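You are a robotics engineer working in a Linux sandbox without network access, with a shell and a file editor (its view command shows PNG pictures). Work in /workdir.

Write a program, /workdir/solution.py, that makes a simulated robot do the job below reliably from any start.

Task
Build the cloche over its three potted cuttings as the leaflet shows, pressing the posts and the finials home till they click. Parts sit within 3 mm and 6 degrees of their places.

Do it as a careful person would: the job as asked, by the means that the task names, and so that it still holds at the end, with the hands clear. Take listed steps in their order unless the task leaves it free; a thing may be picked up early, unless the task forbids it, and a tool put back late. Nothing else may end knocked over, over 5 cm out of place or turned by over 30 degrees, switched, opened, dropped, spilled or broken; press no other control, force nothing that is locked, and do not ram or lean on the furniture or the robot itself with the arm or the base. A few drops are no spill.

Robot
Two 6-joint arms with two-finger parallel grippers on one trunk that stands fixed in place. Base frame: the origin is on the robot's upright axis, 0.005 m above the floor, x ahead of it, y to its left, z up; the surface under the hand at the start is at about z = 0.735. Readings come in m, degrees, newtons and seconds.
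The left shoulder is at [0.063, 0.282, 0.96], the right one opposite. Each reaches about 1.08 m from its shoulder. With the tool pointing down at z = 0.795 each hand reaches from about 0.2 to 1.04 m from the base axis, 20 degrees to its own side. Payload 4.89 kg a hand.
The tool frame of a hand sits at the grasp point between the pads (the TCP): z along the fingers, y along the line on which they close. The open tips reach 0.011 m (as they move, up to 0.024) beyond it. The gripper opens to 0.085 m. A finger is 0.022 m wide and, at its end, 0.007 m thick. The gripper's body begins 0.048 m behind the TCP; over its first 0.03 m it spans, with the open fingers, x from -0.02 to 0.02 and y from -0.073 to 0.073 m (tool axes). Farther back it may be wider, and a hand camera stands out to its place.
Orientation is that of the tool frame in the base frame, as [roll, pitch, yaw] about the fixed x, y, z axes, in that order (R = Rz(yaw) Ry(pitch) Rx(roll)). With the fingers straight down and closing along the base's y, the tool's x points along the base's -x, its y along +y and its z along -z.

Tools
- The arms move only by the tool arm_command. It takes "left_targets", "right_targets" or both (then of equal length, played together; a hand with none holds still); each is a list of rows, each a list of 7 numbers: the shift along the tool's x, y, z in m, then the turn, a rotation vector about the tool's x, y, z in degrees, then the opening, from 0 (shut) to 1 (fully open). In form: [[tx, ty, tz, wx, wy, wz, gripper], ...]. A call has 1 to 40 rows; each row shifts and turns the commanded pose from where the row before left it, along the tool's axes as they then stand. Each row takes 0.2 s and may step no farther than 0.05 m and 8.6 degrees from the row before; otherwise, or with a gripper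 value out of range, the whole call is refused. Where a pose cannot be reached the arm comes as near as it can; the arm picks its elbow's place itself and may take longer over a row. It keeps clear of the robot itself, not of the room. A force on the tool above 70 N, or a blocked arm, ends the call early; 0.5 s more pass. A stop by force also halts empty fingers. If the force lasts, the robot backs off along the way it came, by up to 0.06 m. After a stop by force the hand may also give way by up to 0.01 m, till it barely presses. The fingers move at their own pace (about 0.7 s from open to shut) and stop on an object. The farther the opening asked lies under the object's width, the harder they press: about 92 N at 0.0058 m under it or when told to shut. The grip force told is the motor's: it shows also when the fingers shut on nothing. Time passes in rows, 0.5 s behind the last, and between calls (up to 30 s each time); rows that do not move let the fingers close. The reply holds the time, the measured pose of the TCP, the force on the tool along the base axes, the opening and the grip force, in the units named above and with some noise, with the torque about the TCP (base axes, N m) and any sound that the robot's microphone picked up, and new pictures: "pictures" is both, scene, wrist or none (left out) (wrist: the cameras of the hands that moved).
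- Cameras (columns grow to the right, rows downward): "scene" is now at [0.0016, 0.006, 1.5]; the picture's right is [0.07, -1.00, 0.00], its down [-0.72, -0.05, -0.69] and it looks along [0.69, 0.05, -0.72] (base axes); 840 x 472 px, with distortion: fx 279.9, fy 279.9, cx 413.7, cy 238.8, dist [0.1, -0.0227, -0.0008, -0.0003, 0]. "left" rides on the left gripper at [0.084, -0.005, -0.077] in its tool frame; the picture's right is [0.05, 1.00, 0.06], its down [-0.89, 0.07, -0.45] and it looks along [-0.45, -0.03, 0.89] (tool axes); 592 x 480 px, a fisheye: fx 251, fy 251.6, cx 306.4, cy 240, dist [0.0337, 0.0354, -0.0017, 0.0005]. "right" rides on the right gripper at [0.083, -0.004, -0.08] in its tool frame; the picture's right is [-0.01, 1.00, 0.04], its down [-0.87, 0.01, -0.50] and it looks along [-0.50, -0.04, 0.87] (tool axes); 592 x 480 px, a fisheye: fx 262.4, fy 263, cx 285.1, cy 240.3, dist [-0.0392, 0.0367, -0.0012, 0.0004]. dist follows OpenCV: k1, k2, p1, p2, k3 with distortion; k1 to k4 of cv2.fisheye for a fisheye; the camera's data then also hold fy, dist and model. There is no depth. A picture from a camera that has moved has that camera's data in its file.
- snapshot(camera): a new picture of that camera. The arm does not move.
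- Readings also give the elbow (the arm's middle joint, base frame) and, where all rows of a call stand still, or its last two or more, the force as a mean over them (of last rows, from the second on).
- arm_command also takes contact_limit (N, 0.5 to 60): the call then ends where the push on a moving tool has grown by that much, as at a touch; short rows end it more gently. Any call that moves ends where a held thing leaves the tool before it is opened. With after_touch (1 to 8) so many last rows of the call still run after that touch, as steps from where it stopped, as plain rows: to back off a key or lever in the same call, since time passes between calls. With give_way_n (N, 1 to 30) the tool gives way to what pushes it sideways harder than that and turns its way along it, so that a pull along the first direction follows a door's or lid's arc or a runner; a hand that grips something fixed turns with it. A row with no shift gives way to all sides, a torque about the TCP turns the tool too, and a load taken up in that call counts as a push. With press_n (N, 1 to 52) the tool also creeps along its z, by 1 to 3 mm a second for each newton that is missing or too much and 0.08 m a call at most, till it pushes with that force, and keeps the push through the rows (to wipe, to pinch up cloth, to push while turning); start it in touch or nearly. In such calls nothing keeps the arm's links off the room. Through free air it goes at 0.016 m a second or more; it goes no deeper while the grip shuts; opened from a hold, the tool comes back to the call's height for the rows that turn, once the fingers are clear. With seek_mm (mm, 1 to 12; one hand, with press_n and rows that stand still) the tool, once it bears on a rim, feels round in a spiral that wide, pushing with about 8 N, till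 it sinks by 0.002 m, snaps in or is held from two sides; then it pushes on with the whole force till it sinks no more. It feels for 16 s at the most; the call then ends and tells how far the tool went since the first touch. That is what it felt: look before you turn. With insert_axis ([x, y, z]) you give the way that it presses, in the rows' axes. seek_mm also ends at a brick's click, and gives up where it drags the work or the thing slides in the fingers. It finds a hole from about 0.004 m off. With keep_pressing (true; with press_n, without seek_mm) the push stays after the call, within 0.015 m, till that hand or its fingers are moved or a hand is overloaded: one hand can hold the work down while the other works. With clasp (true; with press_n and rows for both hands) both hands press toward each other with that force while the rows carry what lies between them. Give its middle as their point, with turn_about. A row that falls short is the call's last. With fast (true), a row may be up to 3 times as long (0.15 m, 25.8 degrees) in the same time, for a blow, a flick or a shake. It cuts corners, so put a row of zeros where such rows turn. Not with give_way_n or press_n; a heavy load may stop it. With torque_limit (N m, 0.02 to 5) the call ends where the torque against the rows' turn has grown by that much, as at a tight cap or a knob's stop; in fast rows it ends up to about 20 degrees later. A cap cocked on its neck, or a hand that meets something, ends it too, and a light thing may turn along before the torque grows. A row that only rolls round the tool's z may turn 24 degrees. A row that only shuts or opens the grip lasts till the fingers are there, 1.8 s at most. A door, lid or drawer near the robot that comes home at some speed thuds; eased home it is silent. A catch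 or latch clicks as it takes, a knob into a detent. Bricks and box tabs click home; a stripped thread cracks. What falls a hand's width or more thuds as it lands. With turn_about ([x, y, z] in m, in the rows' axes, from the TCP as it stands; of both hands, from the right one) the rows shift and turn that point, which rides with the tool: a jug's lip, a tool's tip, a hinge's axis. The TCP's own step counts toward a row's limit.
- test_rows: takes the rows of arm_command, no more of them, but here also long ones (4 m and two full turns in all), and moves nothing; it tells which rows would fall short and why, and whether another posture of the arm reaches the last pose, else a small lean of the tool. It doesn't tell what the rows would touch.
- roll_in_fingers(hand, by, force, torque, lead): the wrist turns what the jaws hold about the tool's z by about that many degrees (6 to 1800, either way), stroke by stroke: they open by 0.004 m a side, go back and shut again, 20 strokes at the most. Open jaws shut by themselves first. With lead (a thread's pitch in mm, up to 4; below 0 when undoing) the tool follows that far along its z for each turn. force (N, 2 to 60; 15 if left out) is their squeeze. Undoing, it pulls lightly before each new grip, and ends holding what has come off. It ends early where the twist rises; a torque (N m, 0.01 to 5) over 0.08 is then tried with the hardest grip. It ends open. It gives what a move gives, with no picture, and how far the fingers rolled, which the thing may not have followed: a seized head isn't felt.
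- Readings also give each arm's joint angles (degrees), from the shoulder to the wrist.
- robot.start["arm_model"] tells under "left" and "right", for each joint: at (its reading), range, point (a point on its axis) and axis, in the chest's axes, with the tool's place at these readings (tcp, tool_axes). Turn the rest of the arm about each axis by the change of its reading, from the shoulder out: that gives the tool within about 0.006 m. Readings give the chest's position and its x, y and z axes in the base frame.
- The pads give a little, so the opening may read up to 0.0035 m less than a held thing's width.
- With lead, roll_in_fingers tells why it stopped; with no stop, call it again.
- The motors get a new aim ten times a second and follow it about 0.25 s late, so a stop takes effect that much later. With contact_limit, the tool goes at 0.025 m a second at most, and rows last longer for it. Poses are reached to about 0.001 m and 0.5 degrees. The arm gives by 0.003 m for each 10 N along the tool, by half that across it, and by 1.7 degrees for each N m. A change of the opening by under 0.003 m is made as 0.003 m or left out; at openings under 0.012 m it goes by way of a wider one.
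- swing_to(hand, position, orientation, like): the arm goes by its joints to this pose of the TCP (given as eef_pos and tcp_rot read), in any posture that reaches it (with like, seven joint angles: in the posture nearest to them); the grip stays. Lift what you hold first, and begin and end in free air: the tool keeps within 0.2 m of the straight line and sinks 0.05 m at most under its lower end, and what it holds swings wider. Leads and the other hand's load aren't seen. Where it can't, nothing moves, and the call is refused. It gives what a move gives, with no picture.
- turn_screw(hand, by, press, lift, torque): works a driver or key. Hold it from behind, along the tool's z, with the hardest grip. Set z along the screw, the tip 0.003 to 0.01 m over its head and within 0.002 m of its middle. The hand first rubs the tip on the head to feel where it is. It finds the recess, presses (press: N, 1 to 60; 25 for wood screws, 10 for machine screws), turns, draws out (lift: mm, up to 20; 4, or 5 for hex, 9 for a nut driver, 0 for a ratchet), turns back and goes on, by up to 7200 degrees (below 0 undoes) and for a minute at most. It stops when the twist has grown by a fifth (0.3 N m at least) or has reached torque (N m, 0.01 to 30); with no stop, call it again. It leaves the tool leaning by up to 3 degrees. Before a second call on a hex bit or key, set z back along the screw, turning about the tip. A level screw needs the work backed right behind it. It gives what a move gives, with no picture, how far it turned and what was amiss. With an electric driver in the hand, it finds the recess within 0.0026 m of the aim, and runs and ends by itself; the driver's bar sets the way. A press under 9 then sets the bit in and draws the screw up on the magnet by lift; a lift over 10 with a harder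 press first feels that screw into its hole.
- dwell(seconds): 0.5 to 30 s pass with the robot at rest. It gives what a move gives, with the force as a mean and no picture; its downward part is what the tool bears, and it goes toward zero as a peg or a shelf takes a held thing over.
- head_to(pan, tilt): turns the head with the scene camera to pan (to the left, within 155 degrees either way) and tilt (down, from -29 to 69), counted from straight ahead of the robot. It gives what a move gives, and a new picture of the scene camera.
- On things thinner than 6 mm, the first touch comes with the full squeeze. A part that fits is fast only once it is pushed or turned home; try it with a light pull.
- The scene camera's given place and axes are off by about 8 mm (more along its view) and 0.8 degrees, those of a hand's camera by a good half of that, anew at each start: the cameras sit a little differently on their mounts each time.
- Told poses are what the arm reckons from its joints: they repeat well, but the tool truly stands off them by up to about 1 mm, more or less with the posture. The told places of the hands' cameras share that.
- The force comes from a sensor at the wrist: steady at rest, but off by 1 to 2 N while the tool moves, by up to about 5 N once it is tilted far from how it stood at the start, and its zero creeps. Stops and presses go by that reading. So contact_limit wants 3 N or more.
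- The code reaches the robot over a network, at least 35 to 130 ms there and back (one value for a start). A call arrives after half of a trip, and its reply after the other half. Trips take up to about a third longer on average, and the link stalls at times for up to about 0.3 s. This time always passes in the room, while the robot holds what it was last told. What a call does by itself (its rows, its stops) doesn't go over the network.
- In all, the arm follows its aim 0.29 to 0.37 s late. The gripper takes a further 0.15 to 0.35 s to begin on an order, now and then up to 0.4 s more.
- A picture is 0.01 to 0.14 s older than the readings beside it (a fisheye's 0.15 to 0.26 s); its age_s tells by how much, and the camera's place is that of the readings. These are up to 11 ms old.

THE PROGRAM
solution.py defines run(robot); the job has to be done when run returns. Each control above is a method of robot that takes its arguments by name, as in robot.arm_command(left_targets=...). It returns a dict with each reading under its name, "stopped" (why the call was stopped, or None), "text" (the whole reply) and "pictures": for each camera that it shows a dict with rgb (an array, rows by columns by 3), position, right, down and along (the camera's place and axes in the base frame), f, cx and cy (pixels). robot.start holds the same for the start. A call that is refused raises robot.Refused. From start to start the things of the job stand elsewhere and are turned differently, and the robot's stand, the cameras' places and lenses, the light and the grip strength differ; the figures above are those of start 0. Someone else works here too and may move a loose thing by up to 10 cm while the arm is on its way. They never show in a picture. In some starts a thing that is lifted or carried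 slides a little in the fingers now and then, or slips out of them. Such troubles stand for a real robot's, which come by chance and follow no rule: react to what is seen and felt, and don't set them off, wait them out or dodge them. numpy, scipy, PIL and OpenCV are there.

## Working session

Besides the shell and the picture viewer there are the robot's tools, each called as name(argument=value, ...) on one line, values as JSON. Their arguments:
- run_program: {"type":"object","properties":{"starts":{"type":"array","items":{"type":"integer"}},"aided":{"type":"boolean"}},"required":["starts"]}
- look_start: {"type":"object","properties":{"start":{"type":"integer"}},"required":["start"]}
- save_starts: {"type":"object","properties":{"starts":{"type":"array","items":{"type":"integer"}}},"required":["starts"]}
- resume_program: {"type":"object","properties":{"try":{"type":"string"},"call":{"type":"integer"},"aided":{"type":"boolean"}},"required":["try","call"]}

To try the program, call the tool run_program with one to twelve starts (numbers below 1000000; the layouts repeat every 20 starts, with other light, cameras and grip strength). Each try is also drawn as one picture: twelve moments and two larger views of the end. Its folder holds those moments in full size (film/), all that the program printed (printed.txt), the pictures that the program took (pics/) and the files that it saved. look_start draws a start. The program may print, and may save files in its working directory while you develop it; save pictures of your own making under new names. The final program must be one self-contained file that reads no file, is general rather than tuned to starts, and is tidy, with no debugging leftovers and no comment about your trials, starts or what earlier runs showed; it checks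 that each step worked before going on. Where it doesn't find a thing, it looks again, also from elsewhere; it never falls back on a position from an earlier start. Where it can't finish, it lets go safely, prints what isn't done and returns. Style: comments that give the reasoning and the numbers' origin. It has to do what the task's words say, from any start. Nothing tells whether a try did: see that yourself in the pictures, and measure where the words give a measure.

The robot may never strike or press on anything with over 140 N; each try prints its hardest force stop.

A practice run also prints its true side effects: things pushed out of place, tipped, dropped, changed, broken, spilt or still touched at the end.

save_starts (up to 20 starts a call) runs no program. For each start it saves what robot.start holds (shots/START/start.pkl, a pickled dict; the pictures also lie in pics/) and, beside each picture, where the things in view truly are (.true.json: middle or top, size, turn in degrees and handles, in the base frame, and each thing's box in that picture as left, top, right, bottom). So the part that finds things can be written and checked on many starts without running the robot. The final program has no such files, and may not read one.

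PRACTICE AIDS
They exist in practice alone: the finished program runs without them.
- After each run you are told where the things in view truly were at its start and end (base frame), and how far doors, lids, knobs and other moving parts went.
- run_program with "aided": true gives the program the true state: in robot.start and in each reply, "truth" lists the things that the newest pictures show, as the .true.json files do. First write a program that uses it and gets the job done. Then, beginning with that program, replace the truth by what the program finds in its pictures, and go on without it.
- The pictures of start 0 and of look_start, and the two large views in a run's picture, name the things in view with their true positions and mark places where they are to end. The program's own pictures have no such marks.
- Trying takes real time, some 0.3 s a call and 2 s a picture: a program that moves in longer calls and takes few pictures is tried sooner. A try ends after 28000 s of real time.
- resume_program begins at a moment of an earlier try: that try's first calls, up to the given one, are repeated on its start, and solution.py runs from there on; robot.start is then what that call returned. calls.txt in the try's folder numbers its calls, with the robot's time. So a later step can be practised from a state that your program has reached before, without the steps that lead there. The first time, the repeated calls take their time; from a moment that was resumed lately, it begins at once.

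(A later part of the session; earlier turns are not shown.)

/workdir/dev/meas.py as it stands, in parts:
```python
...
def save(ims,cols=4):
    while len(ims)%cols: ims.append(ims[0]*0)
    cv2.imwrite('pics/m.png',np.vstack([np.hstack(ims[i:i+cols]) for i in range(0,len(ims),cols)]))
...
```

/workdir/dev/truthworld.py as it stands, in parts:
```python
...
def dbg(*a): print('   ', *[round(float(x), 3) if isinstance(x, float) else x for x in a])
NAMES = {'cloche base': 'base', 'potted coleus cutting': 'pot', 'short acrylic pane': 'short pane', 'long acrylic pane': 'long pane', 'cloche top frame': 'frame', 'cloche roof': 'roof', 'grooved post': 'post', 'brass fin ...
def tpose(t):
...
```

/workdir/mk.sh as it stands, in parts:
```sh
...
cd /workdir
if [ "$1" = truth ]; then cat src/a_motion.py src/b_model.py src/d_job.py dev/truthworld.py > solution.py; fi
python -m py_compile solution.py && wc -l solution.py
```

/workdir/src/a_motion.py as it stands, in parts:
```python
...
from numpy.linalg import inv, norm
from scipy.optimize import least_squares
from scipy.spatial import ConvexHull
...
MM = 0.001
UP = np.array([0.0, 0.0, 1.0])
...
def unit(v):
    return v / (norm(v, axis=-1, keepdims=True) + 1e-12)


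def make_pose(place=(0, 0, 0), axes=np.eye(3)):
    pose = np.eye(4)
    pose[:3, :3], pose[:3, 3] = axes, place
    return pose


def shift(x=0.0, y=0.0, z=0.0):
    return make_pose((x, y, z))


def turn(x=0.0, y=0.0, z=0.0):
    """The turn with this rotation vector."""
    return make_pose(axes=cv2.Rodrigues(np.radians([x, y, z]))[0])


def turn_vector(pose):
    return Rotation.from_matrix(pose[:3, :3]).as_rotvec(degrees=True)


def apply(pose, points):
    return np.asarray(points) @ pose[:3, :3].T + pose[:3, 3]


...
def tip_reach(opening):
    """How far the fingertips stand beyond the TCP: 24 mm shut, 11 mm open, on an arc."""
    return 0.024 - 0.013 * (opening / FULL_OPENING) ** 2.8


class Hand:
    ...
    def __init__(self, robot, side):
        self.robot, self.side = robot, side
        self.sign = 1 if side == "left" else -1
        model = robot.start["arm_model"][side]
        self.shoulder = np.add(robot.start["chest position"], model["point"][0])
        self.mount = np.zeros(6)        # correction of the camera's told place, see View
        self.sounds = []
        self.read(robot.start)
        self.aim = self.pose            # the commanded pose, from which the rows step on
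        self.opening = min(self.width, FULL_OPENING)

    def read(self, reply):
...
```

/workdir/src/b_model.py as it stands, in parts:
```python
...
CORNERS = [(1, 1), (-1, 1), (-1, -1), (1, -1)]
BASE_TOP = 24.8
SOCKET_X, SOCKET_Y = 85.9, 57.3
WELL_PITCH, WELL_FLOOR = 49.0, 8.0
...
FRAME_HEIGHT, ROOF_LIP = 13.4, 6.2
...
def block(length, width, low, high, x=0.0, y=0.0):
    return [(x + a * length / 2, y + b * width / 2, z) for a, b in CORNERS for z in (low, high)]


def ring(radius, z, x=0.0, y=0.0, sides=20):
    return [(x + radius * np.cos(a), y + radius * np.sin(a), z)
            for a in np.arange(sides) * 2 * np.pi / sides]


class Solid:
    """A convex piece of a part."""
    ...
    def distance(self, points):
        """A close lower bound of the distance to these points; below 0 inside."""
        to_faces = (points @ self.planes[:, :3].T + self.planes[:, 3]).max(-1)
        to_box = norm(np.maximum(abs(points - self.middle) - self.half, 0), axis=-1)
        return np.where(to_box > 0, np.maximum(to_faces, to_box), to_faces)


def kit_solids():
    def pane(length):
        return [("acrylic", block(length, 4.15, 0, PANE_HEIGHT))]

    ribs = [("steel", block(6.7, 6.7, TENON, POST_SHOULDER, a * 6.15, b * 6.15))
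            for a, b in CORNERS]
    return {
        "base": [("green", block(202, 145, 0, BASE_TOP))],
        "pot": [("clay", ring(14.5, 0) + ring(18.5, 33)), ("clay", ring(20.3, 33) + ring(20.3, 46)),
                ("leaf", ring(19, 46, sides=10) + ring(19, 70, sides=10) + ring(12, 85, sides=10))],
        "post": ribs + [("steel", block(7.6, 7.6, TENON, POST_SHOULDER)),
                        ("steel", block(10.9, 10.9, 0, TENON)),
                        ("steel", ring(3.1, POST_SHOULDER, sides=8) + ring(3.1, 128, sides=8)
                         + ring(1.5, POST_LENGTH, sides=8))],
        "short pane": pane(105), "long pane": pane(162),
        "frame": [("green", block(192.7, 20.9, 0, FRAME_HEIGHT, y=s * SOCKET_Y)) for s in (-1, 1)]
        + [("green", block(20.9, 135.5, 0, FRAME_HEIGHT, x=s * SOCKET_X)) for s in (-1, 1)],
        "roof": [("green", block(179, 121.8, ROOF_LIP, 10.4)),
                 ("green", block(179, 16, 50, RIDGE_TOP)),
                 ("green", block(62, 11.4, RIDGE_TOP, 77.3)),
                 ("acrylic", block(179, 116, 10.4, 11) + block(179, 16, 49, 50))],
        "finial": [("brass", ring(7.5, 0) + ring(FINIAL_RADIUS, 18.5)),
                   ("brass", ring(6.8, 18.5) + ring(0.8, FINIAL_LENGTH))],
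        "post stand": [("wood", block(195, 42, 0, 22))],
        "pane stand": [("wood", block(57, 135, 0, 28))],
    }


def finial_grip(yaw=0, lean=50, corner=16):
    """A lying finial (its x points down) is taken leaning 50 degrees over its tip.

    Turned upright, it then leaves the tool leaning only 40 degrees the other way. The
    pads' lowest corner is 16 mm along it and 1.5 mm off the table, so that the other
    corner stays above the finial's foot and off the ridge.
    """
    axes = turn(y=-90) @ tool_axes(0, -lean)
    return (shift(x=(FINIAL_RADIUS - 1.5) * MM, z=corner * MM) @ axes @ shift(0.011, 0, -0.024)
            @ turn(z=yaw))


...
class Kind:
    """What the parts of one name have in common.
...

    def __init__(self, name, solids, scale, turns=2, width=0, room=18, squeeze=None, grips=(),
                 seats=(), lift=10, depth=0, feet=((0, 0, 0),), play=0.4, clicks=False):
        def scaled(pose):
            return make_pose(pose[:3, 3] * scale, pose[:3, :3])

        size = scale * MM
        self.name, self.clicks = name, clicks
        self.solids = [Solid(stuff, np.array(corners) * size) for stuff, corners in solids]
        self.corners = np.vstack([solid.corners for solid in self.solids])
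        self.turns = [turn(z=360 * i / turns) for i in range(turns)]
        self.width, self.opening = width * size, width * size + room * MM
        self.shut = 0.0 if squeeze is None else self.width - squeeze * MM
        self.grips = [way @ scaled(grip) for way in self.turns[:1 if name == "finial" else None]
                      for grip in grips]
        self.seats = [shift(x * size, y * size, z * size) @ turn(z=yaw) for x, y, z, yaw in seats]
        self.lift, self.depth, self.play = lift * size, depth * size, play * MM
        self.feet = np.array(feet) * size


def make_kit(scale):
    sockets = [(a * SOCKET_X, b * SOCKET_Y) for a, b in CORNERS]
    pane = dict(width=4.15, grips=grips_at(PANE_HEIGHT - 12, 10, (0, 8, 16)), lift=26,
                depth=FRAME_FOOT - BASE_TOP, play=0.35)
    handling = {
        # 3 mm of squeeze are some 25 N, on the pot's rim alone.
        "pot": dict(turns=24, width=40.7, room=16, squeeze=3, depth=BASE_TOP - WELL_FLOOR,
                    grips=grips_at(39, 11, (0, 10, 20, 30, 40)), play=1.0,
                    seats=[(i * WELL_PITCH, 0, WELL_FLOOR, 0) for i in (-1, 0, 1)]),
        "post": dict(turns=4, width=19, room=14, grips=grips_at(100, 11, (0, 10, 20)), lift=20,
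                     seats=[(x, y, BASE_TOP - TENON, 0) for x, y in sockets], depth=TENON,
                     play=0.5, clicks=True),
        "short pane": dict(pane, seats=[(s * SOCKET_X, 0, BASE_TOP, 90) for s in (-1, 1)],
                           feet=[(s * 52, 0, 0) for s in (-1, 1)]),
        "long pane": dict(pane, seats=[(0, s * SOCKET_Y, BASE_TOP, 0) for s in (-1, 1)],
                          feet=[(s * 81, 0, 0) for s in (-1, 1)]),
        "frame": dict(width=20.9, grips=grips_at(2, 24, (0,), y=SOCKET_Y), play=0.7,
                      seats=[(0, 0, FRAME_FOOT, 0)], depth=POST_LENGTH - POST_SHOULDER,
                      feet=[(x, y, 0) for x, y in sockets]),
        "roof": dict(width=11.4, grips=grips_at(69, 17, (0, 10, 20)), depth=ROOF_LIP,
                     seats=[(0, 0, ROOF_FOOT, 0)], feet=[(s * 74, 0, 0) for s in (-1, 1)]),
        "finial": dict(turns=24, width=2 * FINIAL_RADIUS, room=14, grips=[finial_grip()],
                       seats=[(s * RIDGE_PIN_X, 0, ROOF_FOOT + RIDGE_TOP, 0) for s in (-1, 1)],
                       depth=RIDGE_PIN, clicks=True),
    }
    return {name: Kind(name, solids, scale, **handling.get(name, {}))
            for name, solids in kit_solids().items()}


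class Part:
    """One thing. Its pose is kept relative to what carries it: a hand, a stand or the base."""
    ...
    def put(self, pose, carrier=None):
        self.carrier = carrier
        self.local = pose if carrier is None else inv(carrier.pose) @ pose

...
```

View /tmp/m.png

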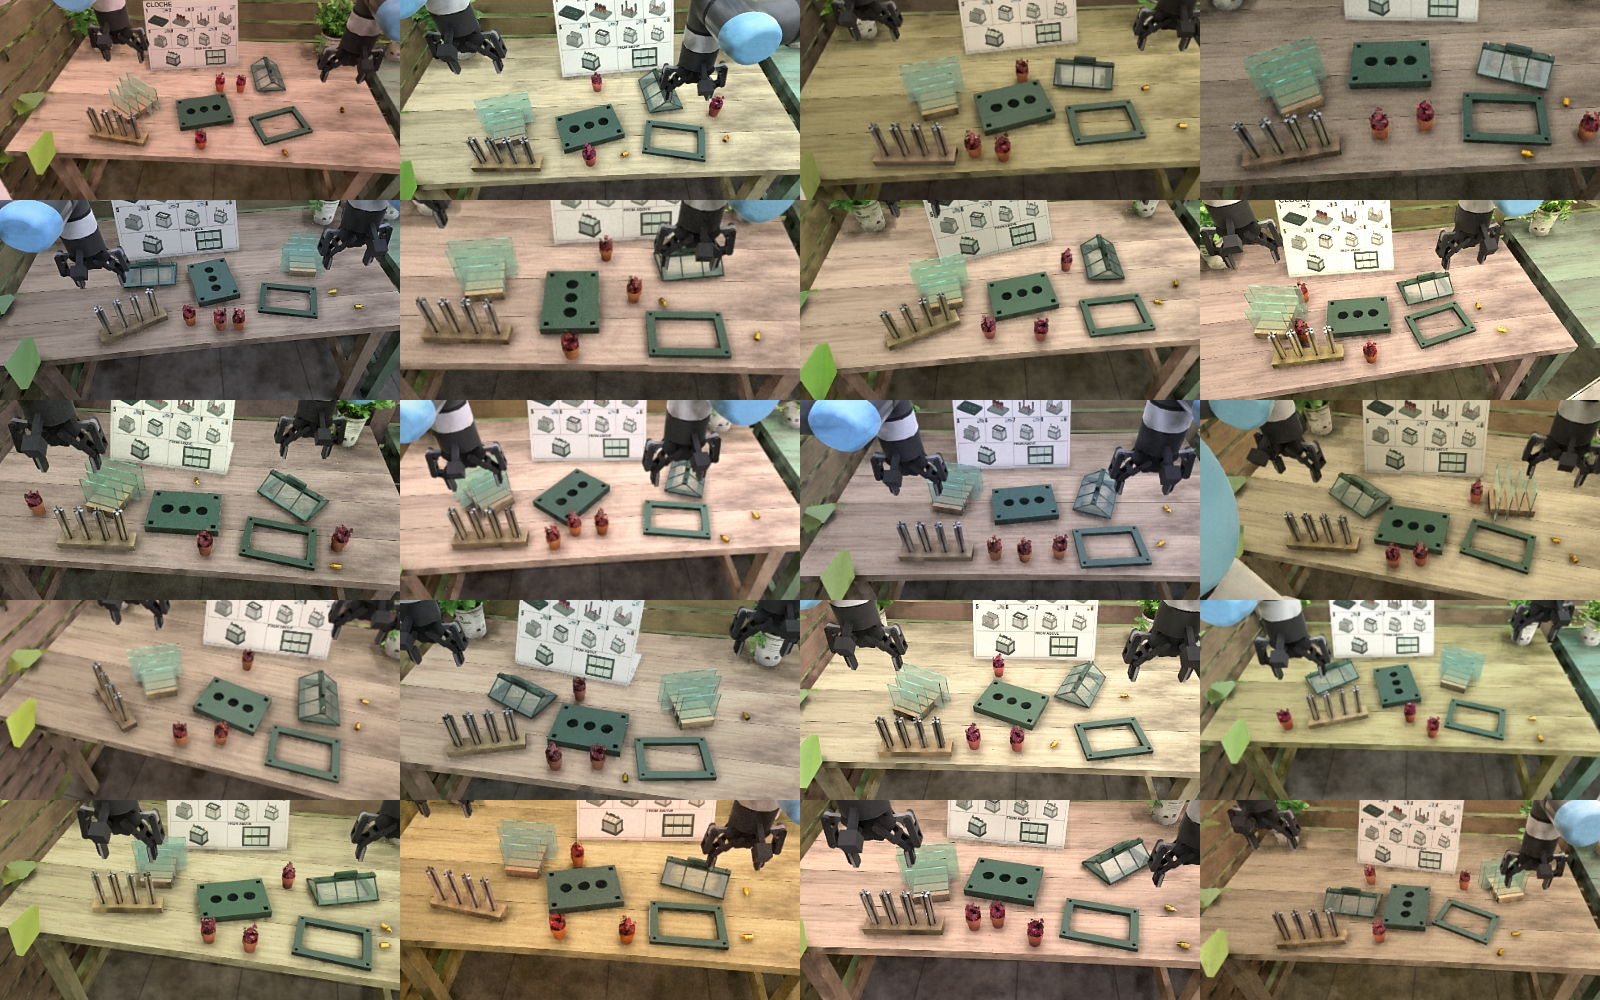

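```bash
cd /workdir && python - <<'EOF'
s=open('src/b_model.py').read()
s=s.replace('''        return np.where(to_box > 0, np.maximum(to_faces, to_box), to_faces)
''','''        return np.where(to_box > 0, np.maximum(to_faces, to_box), to_faces)

    def hides(self, eye, points):
        """Which of these points lie behind the solid."""
        near = self.planes[:, :3] @ eye + self.planes[:, 3]
        far = points @ self.planes[:, :3].T + self.planes[:, 3]
        crossing = near / (near - far + 1e-15)
        entry = np.where(near > far, crossing, 0).max(1, initial=0)
        return entry < np.where(near > far, 1, crossing).min(1, initial=1)

    def edges(self):
        """The ends of each edge, and the normals of the two faces that meet in it."""
        normals = self.hull.equations[:, :3]
        for face, neighbours in enumerate(self.hull.neighbors):
            for across, other in enumerate(neighbours):
                if other > face and normals[face] @ normals[other] < 0.9999:
                    ends = self.corners[np.delete(self.hull.simplices[face], across)]
                    yield ends[0], ends[1], normals[face], normals[other]


def edge_samples(solids, markings):
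    """Points along a part's edges, each with the edge's direction and its faces' normals."""
    edges = [edge for solid in solids if solid.stuff != "leaf" for edge in solid.edges()]
    edges += [(a, b, UP, UP) for line in markings for a, b in zip(line, np.roll(line, -1, 0))]
    samples = []
    for a, b, left, right in edges:
        # Short edges tell as much about a pose as long ones, so they are sampled more densely.
        count = max(1, round(0.6 * (norm(b - a) / MM) ** 0.7))
        samples += [(a + (b - a) * (i + 1) / (count + 1), unit(b - a), left, right)
                    for i in range(count)]
    samples = np.array(samples)
    points, _, left, right = samples.transpose(1, 0, 2)
    covered = [solid.distance(points + (one - other / 2) * 0.2 * MM) < 0
               for solid in solids if solid.stuff not in ("leaf", "acrylic")
               for one, other in ((left, right), (right, left))]
    return samples[~np.any(covered, 0)] if covered else samples
''')
s=s.replace('''def finial_grip(''','''def kit_markings():
    """The rims of the holes in the parts' top faces."""
    sockets = [(a * SOCKET_X, b * SOCKET_Y) for a, b in CORNERS]
    return {
        "base": [block(12, 12, BASE_TOP, BASE_TOP, x, y)[::2] for x, y in sockets]
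        + [ring(18.5, BASE_TOP, i * WELL_PITCH) for i in (-1, 0, 1)],
        "frame": [ring(4.2, FRAME_HEIGHT, x, y, sides=10) for x, y in sockets],
    }


def finial_grip(''')
s=s.replace("def __init__(self, name, solids, scale,","def __init__(self, name, scale,")
s=s.replace('''for stuff, corners in solids]
''','''
                       for stuff, corners in kit_solids()[name]]
        self.edges = edge_samples(self.solids, [np.array(line) * size
                                                for line in kit_markings().get(name, [])])
''').replace("np.array(corners) * size) \n","np.array(corners) * size)\n")
s=s.replace('''    return {name: Kind(name, solids, scale, **handling.get(name, {}))
            for name, solids in kit_solids().items()}''','''    return {name: Kind(name, scale, **handling.get(name, {})) for name in kit_solids()}''')
open('src/b_model.py','w').write(s)
s=open('src/a_motion.py').read()
s=s.replace("from scipy.optimize import least_squares","from scipy import ndimage\nfrom scipy.optimize import least_squares")
open('src/a_motion.py','w').write(s)
EOF
cat > src/c_vision.py <<'EOF'


# ---------------------------------------------------------------------------
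# Seeing: the parts' edges are fitted to those in the hands' pictures
# ---------------------------------------------------------------------------

PROFILE_STEP = 0.5      # pixels between the samples across an edge
FAINT_EDGE = 0.06       # a step in colour of this share of the brightness counts half


def nudge(amounts):
    """The small move by these three shifts in mm and three turns in degrees."""
    return shift(*np.multiply(amounts[:3], MM)) @ turn(*amounts[3:])


def gripper_solids(opening):
    """What the camera sees of its own gripper, in the tool's frame and a little too large."""
    half, tip = opening / 2 / MM, tip_reach(opening) / MM
    shapes = [block(78, 100, -130, -56)]
    for s in (-1, 1):
        shapes += [block(24, 9, tip - 40, tip + 1, y=s * (half + 4.7)),
                   block(17, 11, tip - 50, tip - 4, y=s * (half + 13)),
                   block(42, 32, tip - 52, tip - 36, y=s * (half + 17))
                   + block(42, 70, -75, -50, y=s * 42)]
    return [Solid("gripper", np.array(shape) * MM) for shape in shapes]


class View:
    """A picture from a hand's fisheye camera."""

    def __init__(self, picture, hand):
        self.hand, self.tool, self.gripper = hand, hand.pose, gripper_solids(hand.width)
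        axes = np.column_stack([picture["right"], picture["down"], picture["along"]])
        self.told = make_pose(picture["position"], Rotation.from_matrix(axes).as_matrix())
        self.focal = np.array([picture["f"], picture["fy"]])
        self.centre = np.array([picture["cx"], picture["cy"]])
        self.distortion = np.r_[1, picture["dist"]][::-1]
        self.rgb = np.asarray(picture["rgb"], np.float32)

    @property
    def pose(self):
        return self.told @ nudge(self.hand.mount)

    def project(self, points):
        seen = apply(inv(self.pose), points)
        aside = norm(seen[..., :2], axis=-1, keepdims=True) + 1e-12
        angle = np.arctan2(aside, seen[..., 2:])
        spread = angle * np.polyval(self.distortion, angle ** 2)
        return self.centre + self.focal * seen[..., :2] / aside * spread

    def shows(self, points, parts=()):
        """Which of these points are in the lens's circle, behind neither the gripper nor a part."""
        pixels = self.project(points)
        size = np.array(self.rgb.shape[1::-1])
        shown = np.all((pixels > 3) & (pixels < size - 4), 1)
        shown &= norm(pixels - size / 2, axis=1) < 0.47 * size[0]
        for pose, solids in [(self.tool, self.gripper)] + [(p.pose, p.kind.solids) for p in parts]:
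            eye, local = apply(inv(pose), self.pose[:3, 3]), apply(inv(pose), points)
            for solid in solids:
                if solid.stuff != "acrylic":
                    shown[shown] = ~solid.hides(eye, local[shown])
        return shown


def sample(image, pixels):
    return cv2.remap(image, pixels.astype(np.float32), None, cv2.INTER_LINEAR,
                     borderMode=cv2.BORDER_REPLICATE)


class Outline:
    """The edges that a part should show in a view, and what the picture has across each."""

    def __init__(self, view, part, parts, reach):
        self.view = view
        points, along, left, right = part.kind.edges.transpose(1, 0, 2)
        gaze = unit(points - apply(inv(part.pose), view.pose[:3, 3]))
        facing = (left * gaze).sum(1) < 0, (right * gaze).sum(1) < 0
        bend = (left * right).sum(1)
        # The facets of a round side meet at a flat angle; they show only against the background.
        rounded = (bend > 0.7) & (bend < 0.9999)
        keep = np.where(rounded, facing[0] ^ facing[1], facing[0] | facing[1])
        keep &= abs((along * gaze).sum(1)) < 0.985
        keep[keep] = view.shows(apply(part.pose, (points + (left + right) * 0.15 * MM)[keep]), parts)
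        self.index = np.flatnonzero(keep)
        self.points = points[keep]
        self.pixels = view.project(apply(part.pose, self.points))
        tangents = unit(view.project(apply(part.pose, self.points + along[keep] * MM)) - self.pixels)
        self.normals = tangents[:, ::-1] * [1, -1]
        self.offsets = np.arange(-reach, reach + PROFILE_STEP / 2, PROFILE_STEP)
        self.steps = np.zeros((len(self.points), len(self.offsets)))
        if keep.any():
            across = self.pixels[:, None] + self.offsets[:, None] * self.normals[:, None]
            colours = np.mean([sample(view.rgb, across + t * tangents[:, None])
                               for t in (-1.5, -0.5, 0.5, 1.5)], 0)
            slope = ndimage.gaussian_filter1d(colours, 1.1, 1, order=1, mode="nearest") / PROFILE_STEP
            # A change of hue tells a part from its shadow, so it counts double.
            slope = 2 * slope - slope.mean(2, keepdims=True)
            self.steps = norm(slope, axis=2) / (colours.mean((1, 2))[:, None] + 20)

    def peaks(self):
        """The strength (0 to 1) of the picture's edges along each profile, and their places."""
        before, here, after = (np.roll(self.steps, k, 1) for k in (1, 0, -1))
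        is_peak = (here > before) & (here >= after)
        is_peak[:, [0, 1, -2, -1]] = False
        between = (after - before) / np.where(is_peak, 4 * here - 2 * before - 2 * after, np.inf)
        return (is_peak * here ** 2 / (here ** 2 + FAINT_EDGE ** 2),
                self.offsets + between * PROFILE_STEP)

    def match(self, expected, within):
        """The picture's edge nearest to each expected place, and how far it can be trusted."""
        strengths, places = self.peaks()
        trust = strengths * np.exp(-0.5 * ((places - expected[:, None]) / within) ** 2)
        best = np.arange(len(trust)), trust.argmax(1)
        return places[best], trust[best]

    def moved(self, pose):
        """By how many pixels each edge moves across itself when the part takes this pose."""
        return ((self.view.project(apply(pose, self.points)) - self.pixels) * self.normals).sum(1)


def search(strengths, slopes):
    """The move within -1..1 on each axis that lays the most edges on strong ones.

    slopes tells how many pixels each edge moves for each axis. Random moves are tried
    on blurred profiles, then ever closer round the best ones on ever sharper profiles.
    """
    random = np.random.default_rng(0)
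    rows, axes = np.arange(len(slopes)), slopes.shape[1]
    best, spread = np.zeros((1, axes)), 1.0
    sweep = np.sqrt((slopes ** 2).sum(1).mean())
    for keep in (60, 30, 10, 1):
        blur = max(0.6, sweep * spread / 14) / PROFILE_STEP
        bell = -0.5 * (np.arange(-int(3 * blur), int(3 * blur) + 1) / blur) ** 2
        field = np.exp(ndimage.grey_dilation(np.log(strengths + 1e-6), structure=bell[None]))
        tries = best[random.integers(len(best), size=2500)]
        tries = np.vstack([best, (tries + random.uniform(-spread, spread, tries.shape)).clip(-1, 1)])
        columns = np.rint(tries @ slopes.T / PROFILE_STEP + field.shape[1] // 2).astype(int)
        scores = field[rows, columns.clip(0, field.shape[1] - 1)].mean(1) - 0.01 * (tries ** 2).sum(1)
        best, spread = tries[np.argsort(-scores)[:keep]], spread / 3
    return best[0]


def fit(part, views, parts, spans, pivot=None):
    """Moves a part so that its edges meet the pictures'; returns how well they do, 0 to 1.

    spans: how far it may be off, as for nudge, in the frame of the pivot (by default the
    level frame at the part's origin). parts: all that may hide it, and the part itself.
    """
    pivot = shift(*part.pose[:3, 3]) if pivot is None else pivot
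    moves = np.diag(spans)[np.flatnonzero(spans)]
    start, amounts = inv(pivot) @ part.pose, np.zeros(len(moves))

    def pose_at(amounts):
        return pivot @ nudge(amounts @ moves) @ start

    for reach, share in ((40, 1.0), (12, 0.25), (4, 0), (4, 0)):
        outlines = [Outline(view, part, parts, reach) for view in views]
        slopes = np.vstack([np.column_stack([outline.moved(pose_at(amounts + step)) / 0.01
                                             for step in 0.01 * np.eye(len(moves))])
                            for outline in outlines])
        if len(slopes) < 8:
            return 0.0
        step = np.zeros(len(moves))
        if share:
            step = share * search(np.vstack([o.peaks()[0] for o in outlines]), share * slopes)
        else:
            for within in (1.0, 0.7, 0.7):
                matches = [o.match(o.moved(pose_at(amounts + step)), within) for o in outlines]
                places, trust = np.hstack(matches)
                # Neighbouring samples err alike, so together they count as a dozen
                # measurements of 0.3 pixels each, against the spans as two sigmas.
                weighted = slopes.T * trust * 12 / 0.3 ** 2 / len(trust)
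                step = np.linalg.solve(weighted @ slopes + 4 * np.eye(len(moves)),
                                       weighted @ places - 4 * amounts)
        amounts = amounts + step
        part.put(pose_at(amounts), part.carrier)
    return trust.mean()


def calibrate(base, views, hands):
    """Finds the cameras' mounts and the base's pose together; returns the base's true scale.

    The views look at the base from all round, so that an error of a mount moves it
    another way in each of them, while an error of its own pose moves it the same way.
    """
    start, rough = base.pose, []
    for view in views:
        fit(base, [view], [base], (14, 14, 16, 0, 0, 4))
        outline = Outline(view, base, [base], 4)
        rough.append((outline, *outline.match(np.zeros(len(outline.points)), 1.5)))
        base.put(start)

    def set_up(x):
        for hand, mount in zip(hands, x[5:].reshape(-1, 6)):
            hand.mount = mount
        base.put(start @ nudge([*x[:3], 0, 0, x[3]]))
        return base.pose @ np.diag([*[1 + x[4] / 100] * 3, 1])

    def misses(x, matches):
        pose = set_up(x)
        # The mounts are off by some 4 mm and half a degree.
        return np.concatenate([(outline.moved(pose) - places) * np.sqrt(trust)
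                               for outline, places, trust in matches]
                              + [x[5:] / np.tile([4, 4, 4, 0.5, 0.5, 0.5], len(hands))])

    x, matches = np.zeros(5 + 6 * len(hands)), rough
    for within in (1.5, 0.8, 0.6, 0.6):
        x = least_squares(misses, x, loss="soft_l1", f_scale=0.4, args=[matches]).x
        pose = set_up(x)
        outlines = [Outline(view, base, [base], 10) for view in views]
        matches = [(o, *o.match(o.moved(pose), within)) for o in outlines]
    return 1 + x[4] / 100, np.concatenate([m[2] for m in matches]).mean()
EOF
cat > dev/vis.py <<'EOF'
import pickle, glob, time, types, sys
from PIL import Image
exec(open('/workdir/src/a_motion.py').read()+open('/workdir/src/b_model.py').read()+open('/workdir/src/c_vision.py').read())
np.set_printoptions(precision=2, suppress=True, linewidth=200)
NAMES = {'cloche base': 'base', 'potted coleus cutting': 'pot', 'short acrylic pane': 'short pane', 'long acrylic pane': 'long pane', 'cloche top frame': 'frame', 'cloche roof': 'roof', 'grooved post': 'post', 'brass finial': 'finial'}
RUNS={s:f'/workdir/runs/{12 if s<4 else 13:03d}_start{s}' for s in range(12)}
def load(s, tags=None):
    d=RUNS.get(s,s); L=pickle.load(open(d+'/log.pkl','rb')); P=sorted(glob.glob(d+'/pics/*.png'))[3:]
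    H={k:types.SimpleNamespace(side=k,mount=np.zeros(6)) for k in ('left','right')}
    V=[]
    for l,p in zip(L,P):
        if tags and l['tag'] not in tags: continue
        h=H[l['side']]; h.pose=l['tool']; h.width=l['width']
        v=View(dict(l['pic'],rgb=np.array(Image.open(p).convert('RGB'))),h); v.log=l; v.file=p; v.tag=l['tag']
        v.name=None if l['part'] is None else l['parts'][l['part']][0]; V.append(v)
    return V,list(H.values())
def parts_of(v,kit,dz=0): return [Part(kit[n],shift(z=dz)@p) for n,p,_ in v.log['parts']]
def overlay(v,show,parts,k=3,size=None,margin=12):
    O=[Outline(v,p,parts,4) for p in show]; O=[o for o in O if len(o.points)]
    if not O: return np.zeros((size or 10,size or 10,3),np.uint8)
    px=np.vstack([o.pixels for o in O]); lo=px.min(0)-margin; hi=px.max(0)+margin
    if size: k=size/(hi-lo).max(); c=(lo+hi)/2; lo=c-size/k/2; wh=(size,size)
    else: wh=tuple(((hi-lo)*k).astype(int))
    im=cv2.warpAffine(v.rgb,np.array([[k,0,-lo[0]*k],[0,k,-lo[1]*k]]),wh,flags=cv2.INTER_CUBIC); im=(im*min(2,230/np.percentile(im,97))).clip(0,255).astype(np.uint8)
    for o in O:
        pl,tr=o.match(np.zeros(len(o.points)),.7)
        for p,t in zip(o.pixels,tr): cv2.circle(im,tuple(np.rint((p-lo)*k*16).astype(int)),22,(0,255,0) if t>.4 else (255,0,0),-1,cv2.LINE_AA,4)
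    return im
def sheet(ims,cols,out='/tmp/m.png'):
    h=max(i.shape[0] for i in ims); w=max(i.shape[1] for i in ims); S=np.zeros((h*((len(ims)+cols-1)//cols),w*cols,3),np.uint8)
    for i,m in enumerate(ims): S[i//cols*h:i//cols*h+m.shape[0],i%cols*w:i%cols*w+m.shape[1]]=m
    Image.fromarray(S).save(out)
EOF
cat > dev/t_cal.py <<'EOF'
from vis import *
C={}
for s in range(12):
    V,H=load(s,('survey','cal')); kit=make_kit(1.0); P=parts_of(V[0],kit); b=P[0]; T=b.pose
    tb=next(t for t in V[4].log['truth'] if t['name']=='cloche base')
    b.put(shift(.003,-.003,.735-T[2,3])@T@turn(z=2)); t0=time.time()
    sc,q=calibrate(b,V,H)
    print(s,'scale %.4f true %.4f'%(sc,(tb['size'][0]+tb['size'][1])/.347),'q %.2f'%q,(b.pose-T)[:3,3]*1e3,H[0].mount,H[1].mount,'%.1fs'%(time.time()-t0))
    C[s]=sc,b.pose,H[0].mount,H[1].mount
pickle.dump(C,open('/tmp/cal.pkl','wb'))
EOF
cd dev && python t_cal.py
```

```text
0 scale 0.9760 true 0.9798 q 0.54 [-0.67 -0.19 -0.45] [-2.94 -1.25 -0.88  0.53  0.01  0.11] [ 2.04 -2.05 -6.56  0.19 -0.14  0.06] 2.4s
1 scale 0.9720 true 0.9712 q 0.60 [ 0.14  0.27 -0.09] [ 3.06 -2.85  5.32 -0.4   0.5   0.4 ] [ 0.42  0.88 -4.89 -0.13 -0.27 -0.12] 2.2s
2 scale 1.0159 true 1.0173 q 0.57 [ 0.03 -0.3   0.52] [-3.04  1.54  2.2   0.16 -0.08  0.1 ] [ 1.22  5.09 -2.02 -0.37  0.25 -0.23] 2.0s
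3 scale 1.0256 true 1.0259 q 0.55 [ 0.31  0.28 -0.92] [1.19 4.43 4.29 0.22 0.38 0.08] [-1.31 -0.35  1.71  0.06  0.04 -0.04] 2.2s
4 scale 0.9924 true 0.9942 q 0.53 [-0.73  0.82 -0.14] [ 2.97  0.49 -6.74 -0.11  0.59  0.51] [ 1.16 -0.35 -0.01 -0.21  0.25  0.14] 2.0s
5 scale 1.0227 true 1.0259 q 0.53 [-0.61  0.01 -0.45] [-2.54  3.57 -0.76 -0.12  0.47 -0.54] [0.87 0.71 3.05 0.11 0.07 0.01] 2.1s
6 scale 0.9763 true 0.9741 q 0.55 [ 0.09 -0.46 -0.54] [ 3.62 -3.56 -2.89 -0.21  0.09  0.15] [-1.95 -0.53  4.89 -0.9   0.17  0.02] 2.0s
7 scale 1.0194 true 1.0231 q 0.56 [-0.62 -0.3  -0.62] [ 0.4  -1.08 -4.59  0.16 -0.37 -0.32] [ 4.16  1.14 10.27  0.02 -0.    0.14] 2.2s
8 scale 1.0137 true 1.0144 q 0.56 [-0.48 -0.28 -0.19] [ 2.29 -1.74  0.33 -0.42  0.1   0.26] [ 0.92 -4.86 -8.3   0.11  0.14  0.  ] 2.1s
9 scale 0.9929 true 0.9942 q 0.55 [ 0.08 -0.24  0.82] [ 1.23  2.04  4.2  -0.25 -0.28 -0.43] [-0.21  1.38 -0.46 -0.23  0.59 -0.37] 2.2s
10 scale 1.0280 true 1.0288 q 0.53 [0.   0.22 0.68] [-5.07 -0.94 -8.66 -0.66  0.68 -0.25] [7.36 2.2  3.6  0.18 0.24 0.44] 2.1s
11 scale 0.9785 true 0.9798 q 0.55 [-0.45 -0.33  0.25] [ 0.98 -1.22  6.33 -0.15  0.28 -0.11] [ 4.63  6.55  1.27 -0.27  0.24 -0.25] 2.1s
```

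```bash
cd /workdir/dev && cat >> vis.py <<'EOF'
def loadcal(s,tags=None):
    V,H=load(s,tags); sc,bp,H[0].mount,H[1].mount=pickle.load(open('/tmp/cal.pkl','rb'))[s]
    return V,make_kit(sc),bp[2,3]-V[0].log['parts'][0][1][2,3]
EOF
cat > t_ov.py <<'EOF'
from vis import *
s=int(sys.argv[1]); V,kit,dz=loadcal(s); ims=[]; S=[v for v in V if v.tag in('survey','cal')]; done=set()
for v in V:
    if v.tag=='locate' and v.name not in done:
        done.add(v.name); P=parts_of(v,kit,dz); p=P[v.log['part']]; T=p.pose; t0=time.time()
        q=fit(p,[v],P,(8,8,0,0,0,0 if v.name=='pot' else 6)); A=p.pose
        print(v.name,'q %.2f'%q,(A-T)[:2,3]*1e3,turn_vector(A@inv(T))[2].round(2),'%.2fs'%(time.time()-t0))
        ims.append(overlay(v,[p],P,size=520))
        if v.name in('post','short pane'):
            p=P[-2 if v.name=='post' else -1]; ims.append(overlay(v,[p],P,size=520))
P=parts_of(V[0],kit,dz); fit(P[0],[V[4]],P,(3,3,0,0,0,2)); ims.append(overlay(V[4],P[:1],P,size=520))
sheet(ims,3)
EOF
python t_ov.py 8
```

```text
pot q 0.64 [0.87 0.22] -0.0 0.03s
post q 0.67 [-0.41  0.18] 0.46 0.04s
short pane q 0.79 [-0.05 -0.33] -0.76 0.03s
long pane q 0.72 [ 0.35 -1.06] -0.67 0.03s
frame q 0.80 [-1.29  0.64] -0.23 0.07s
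roof q 0.57 [0.23 1.18] 0.14 0.08s
```

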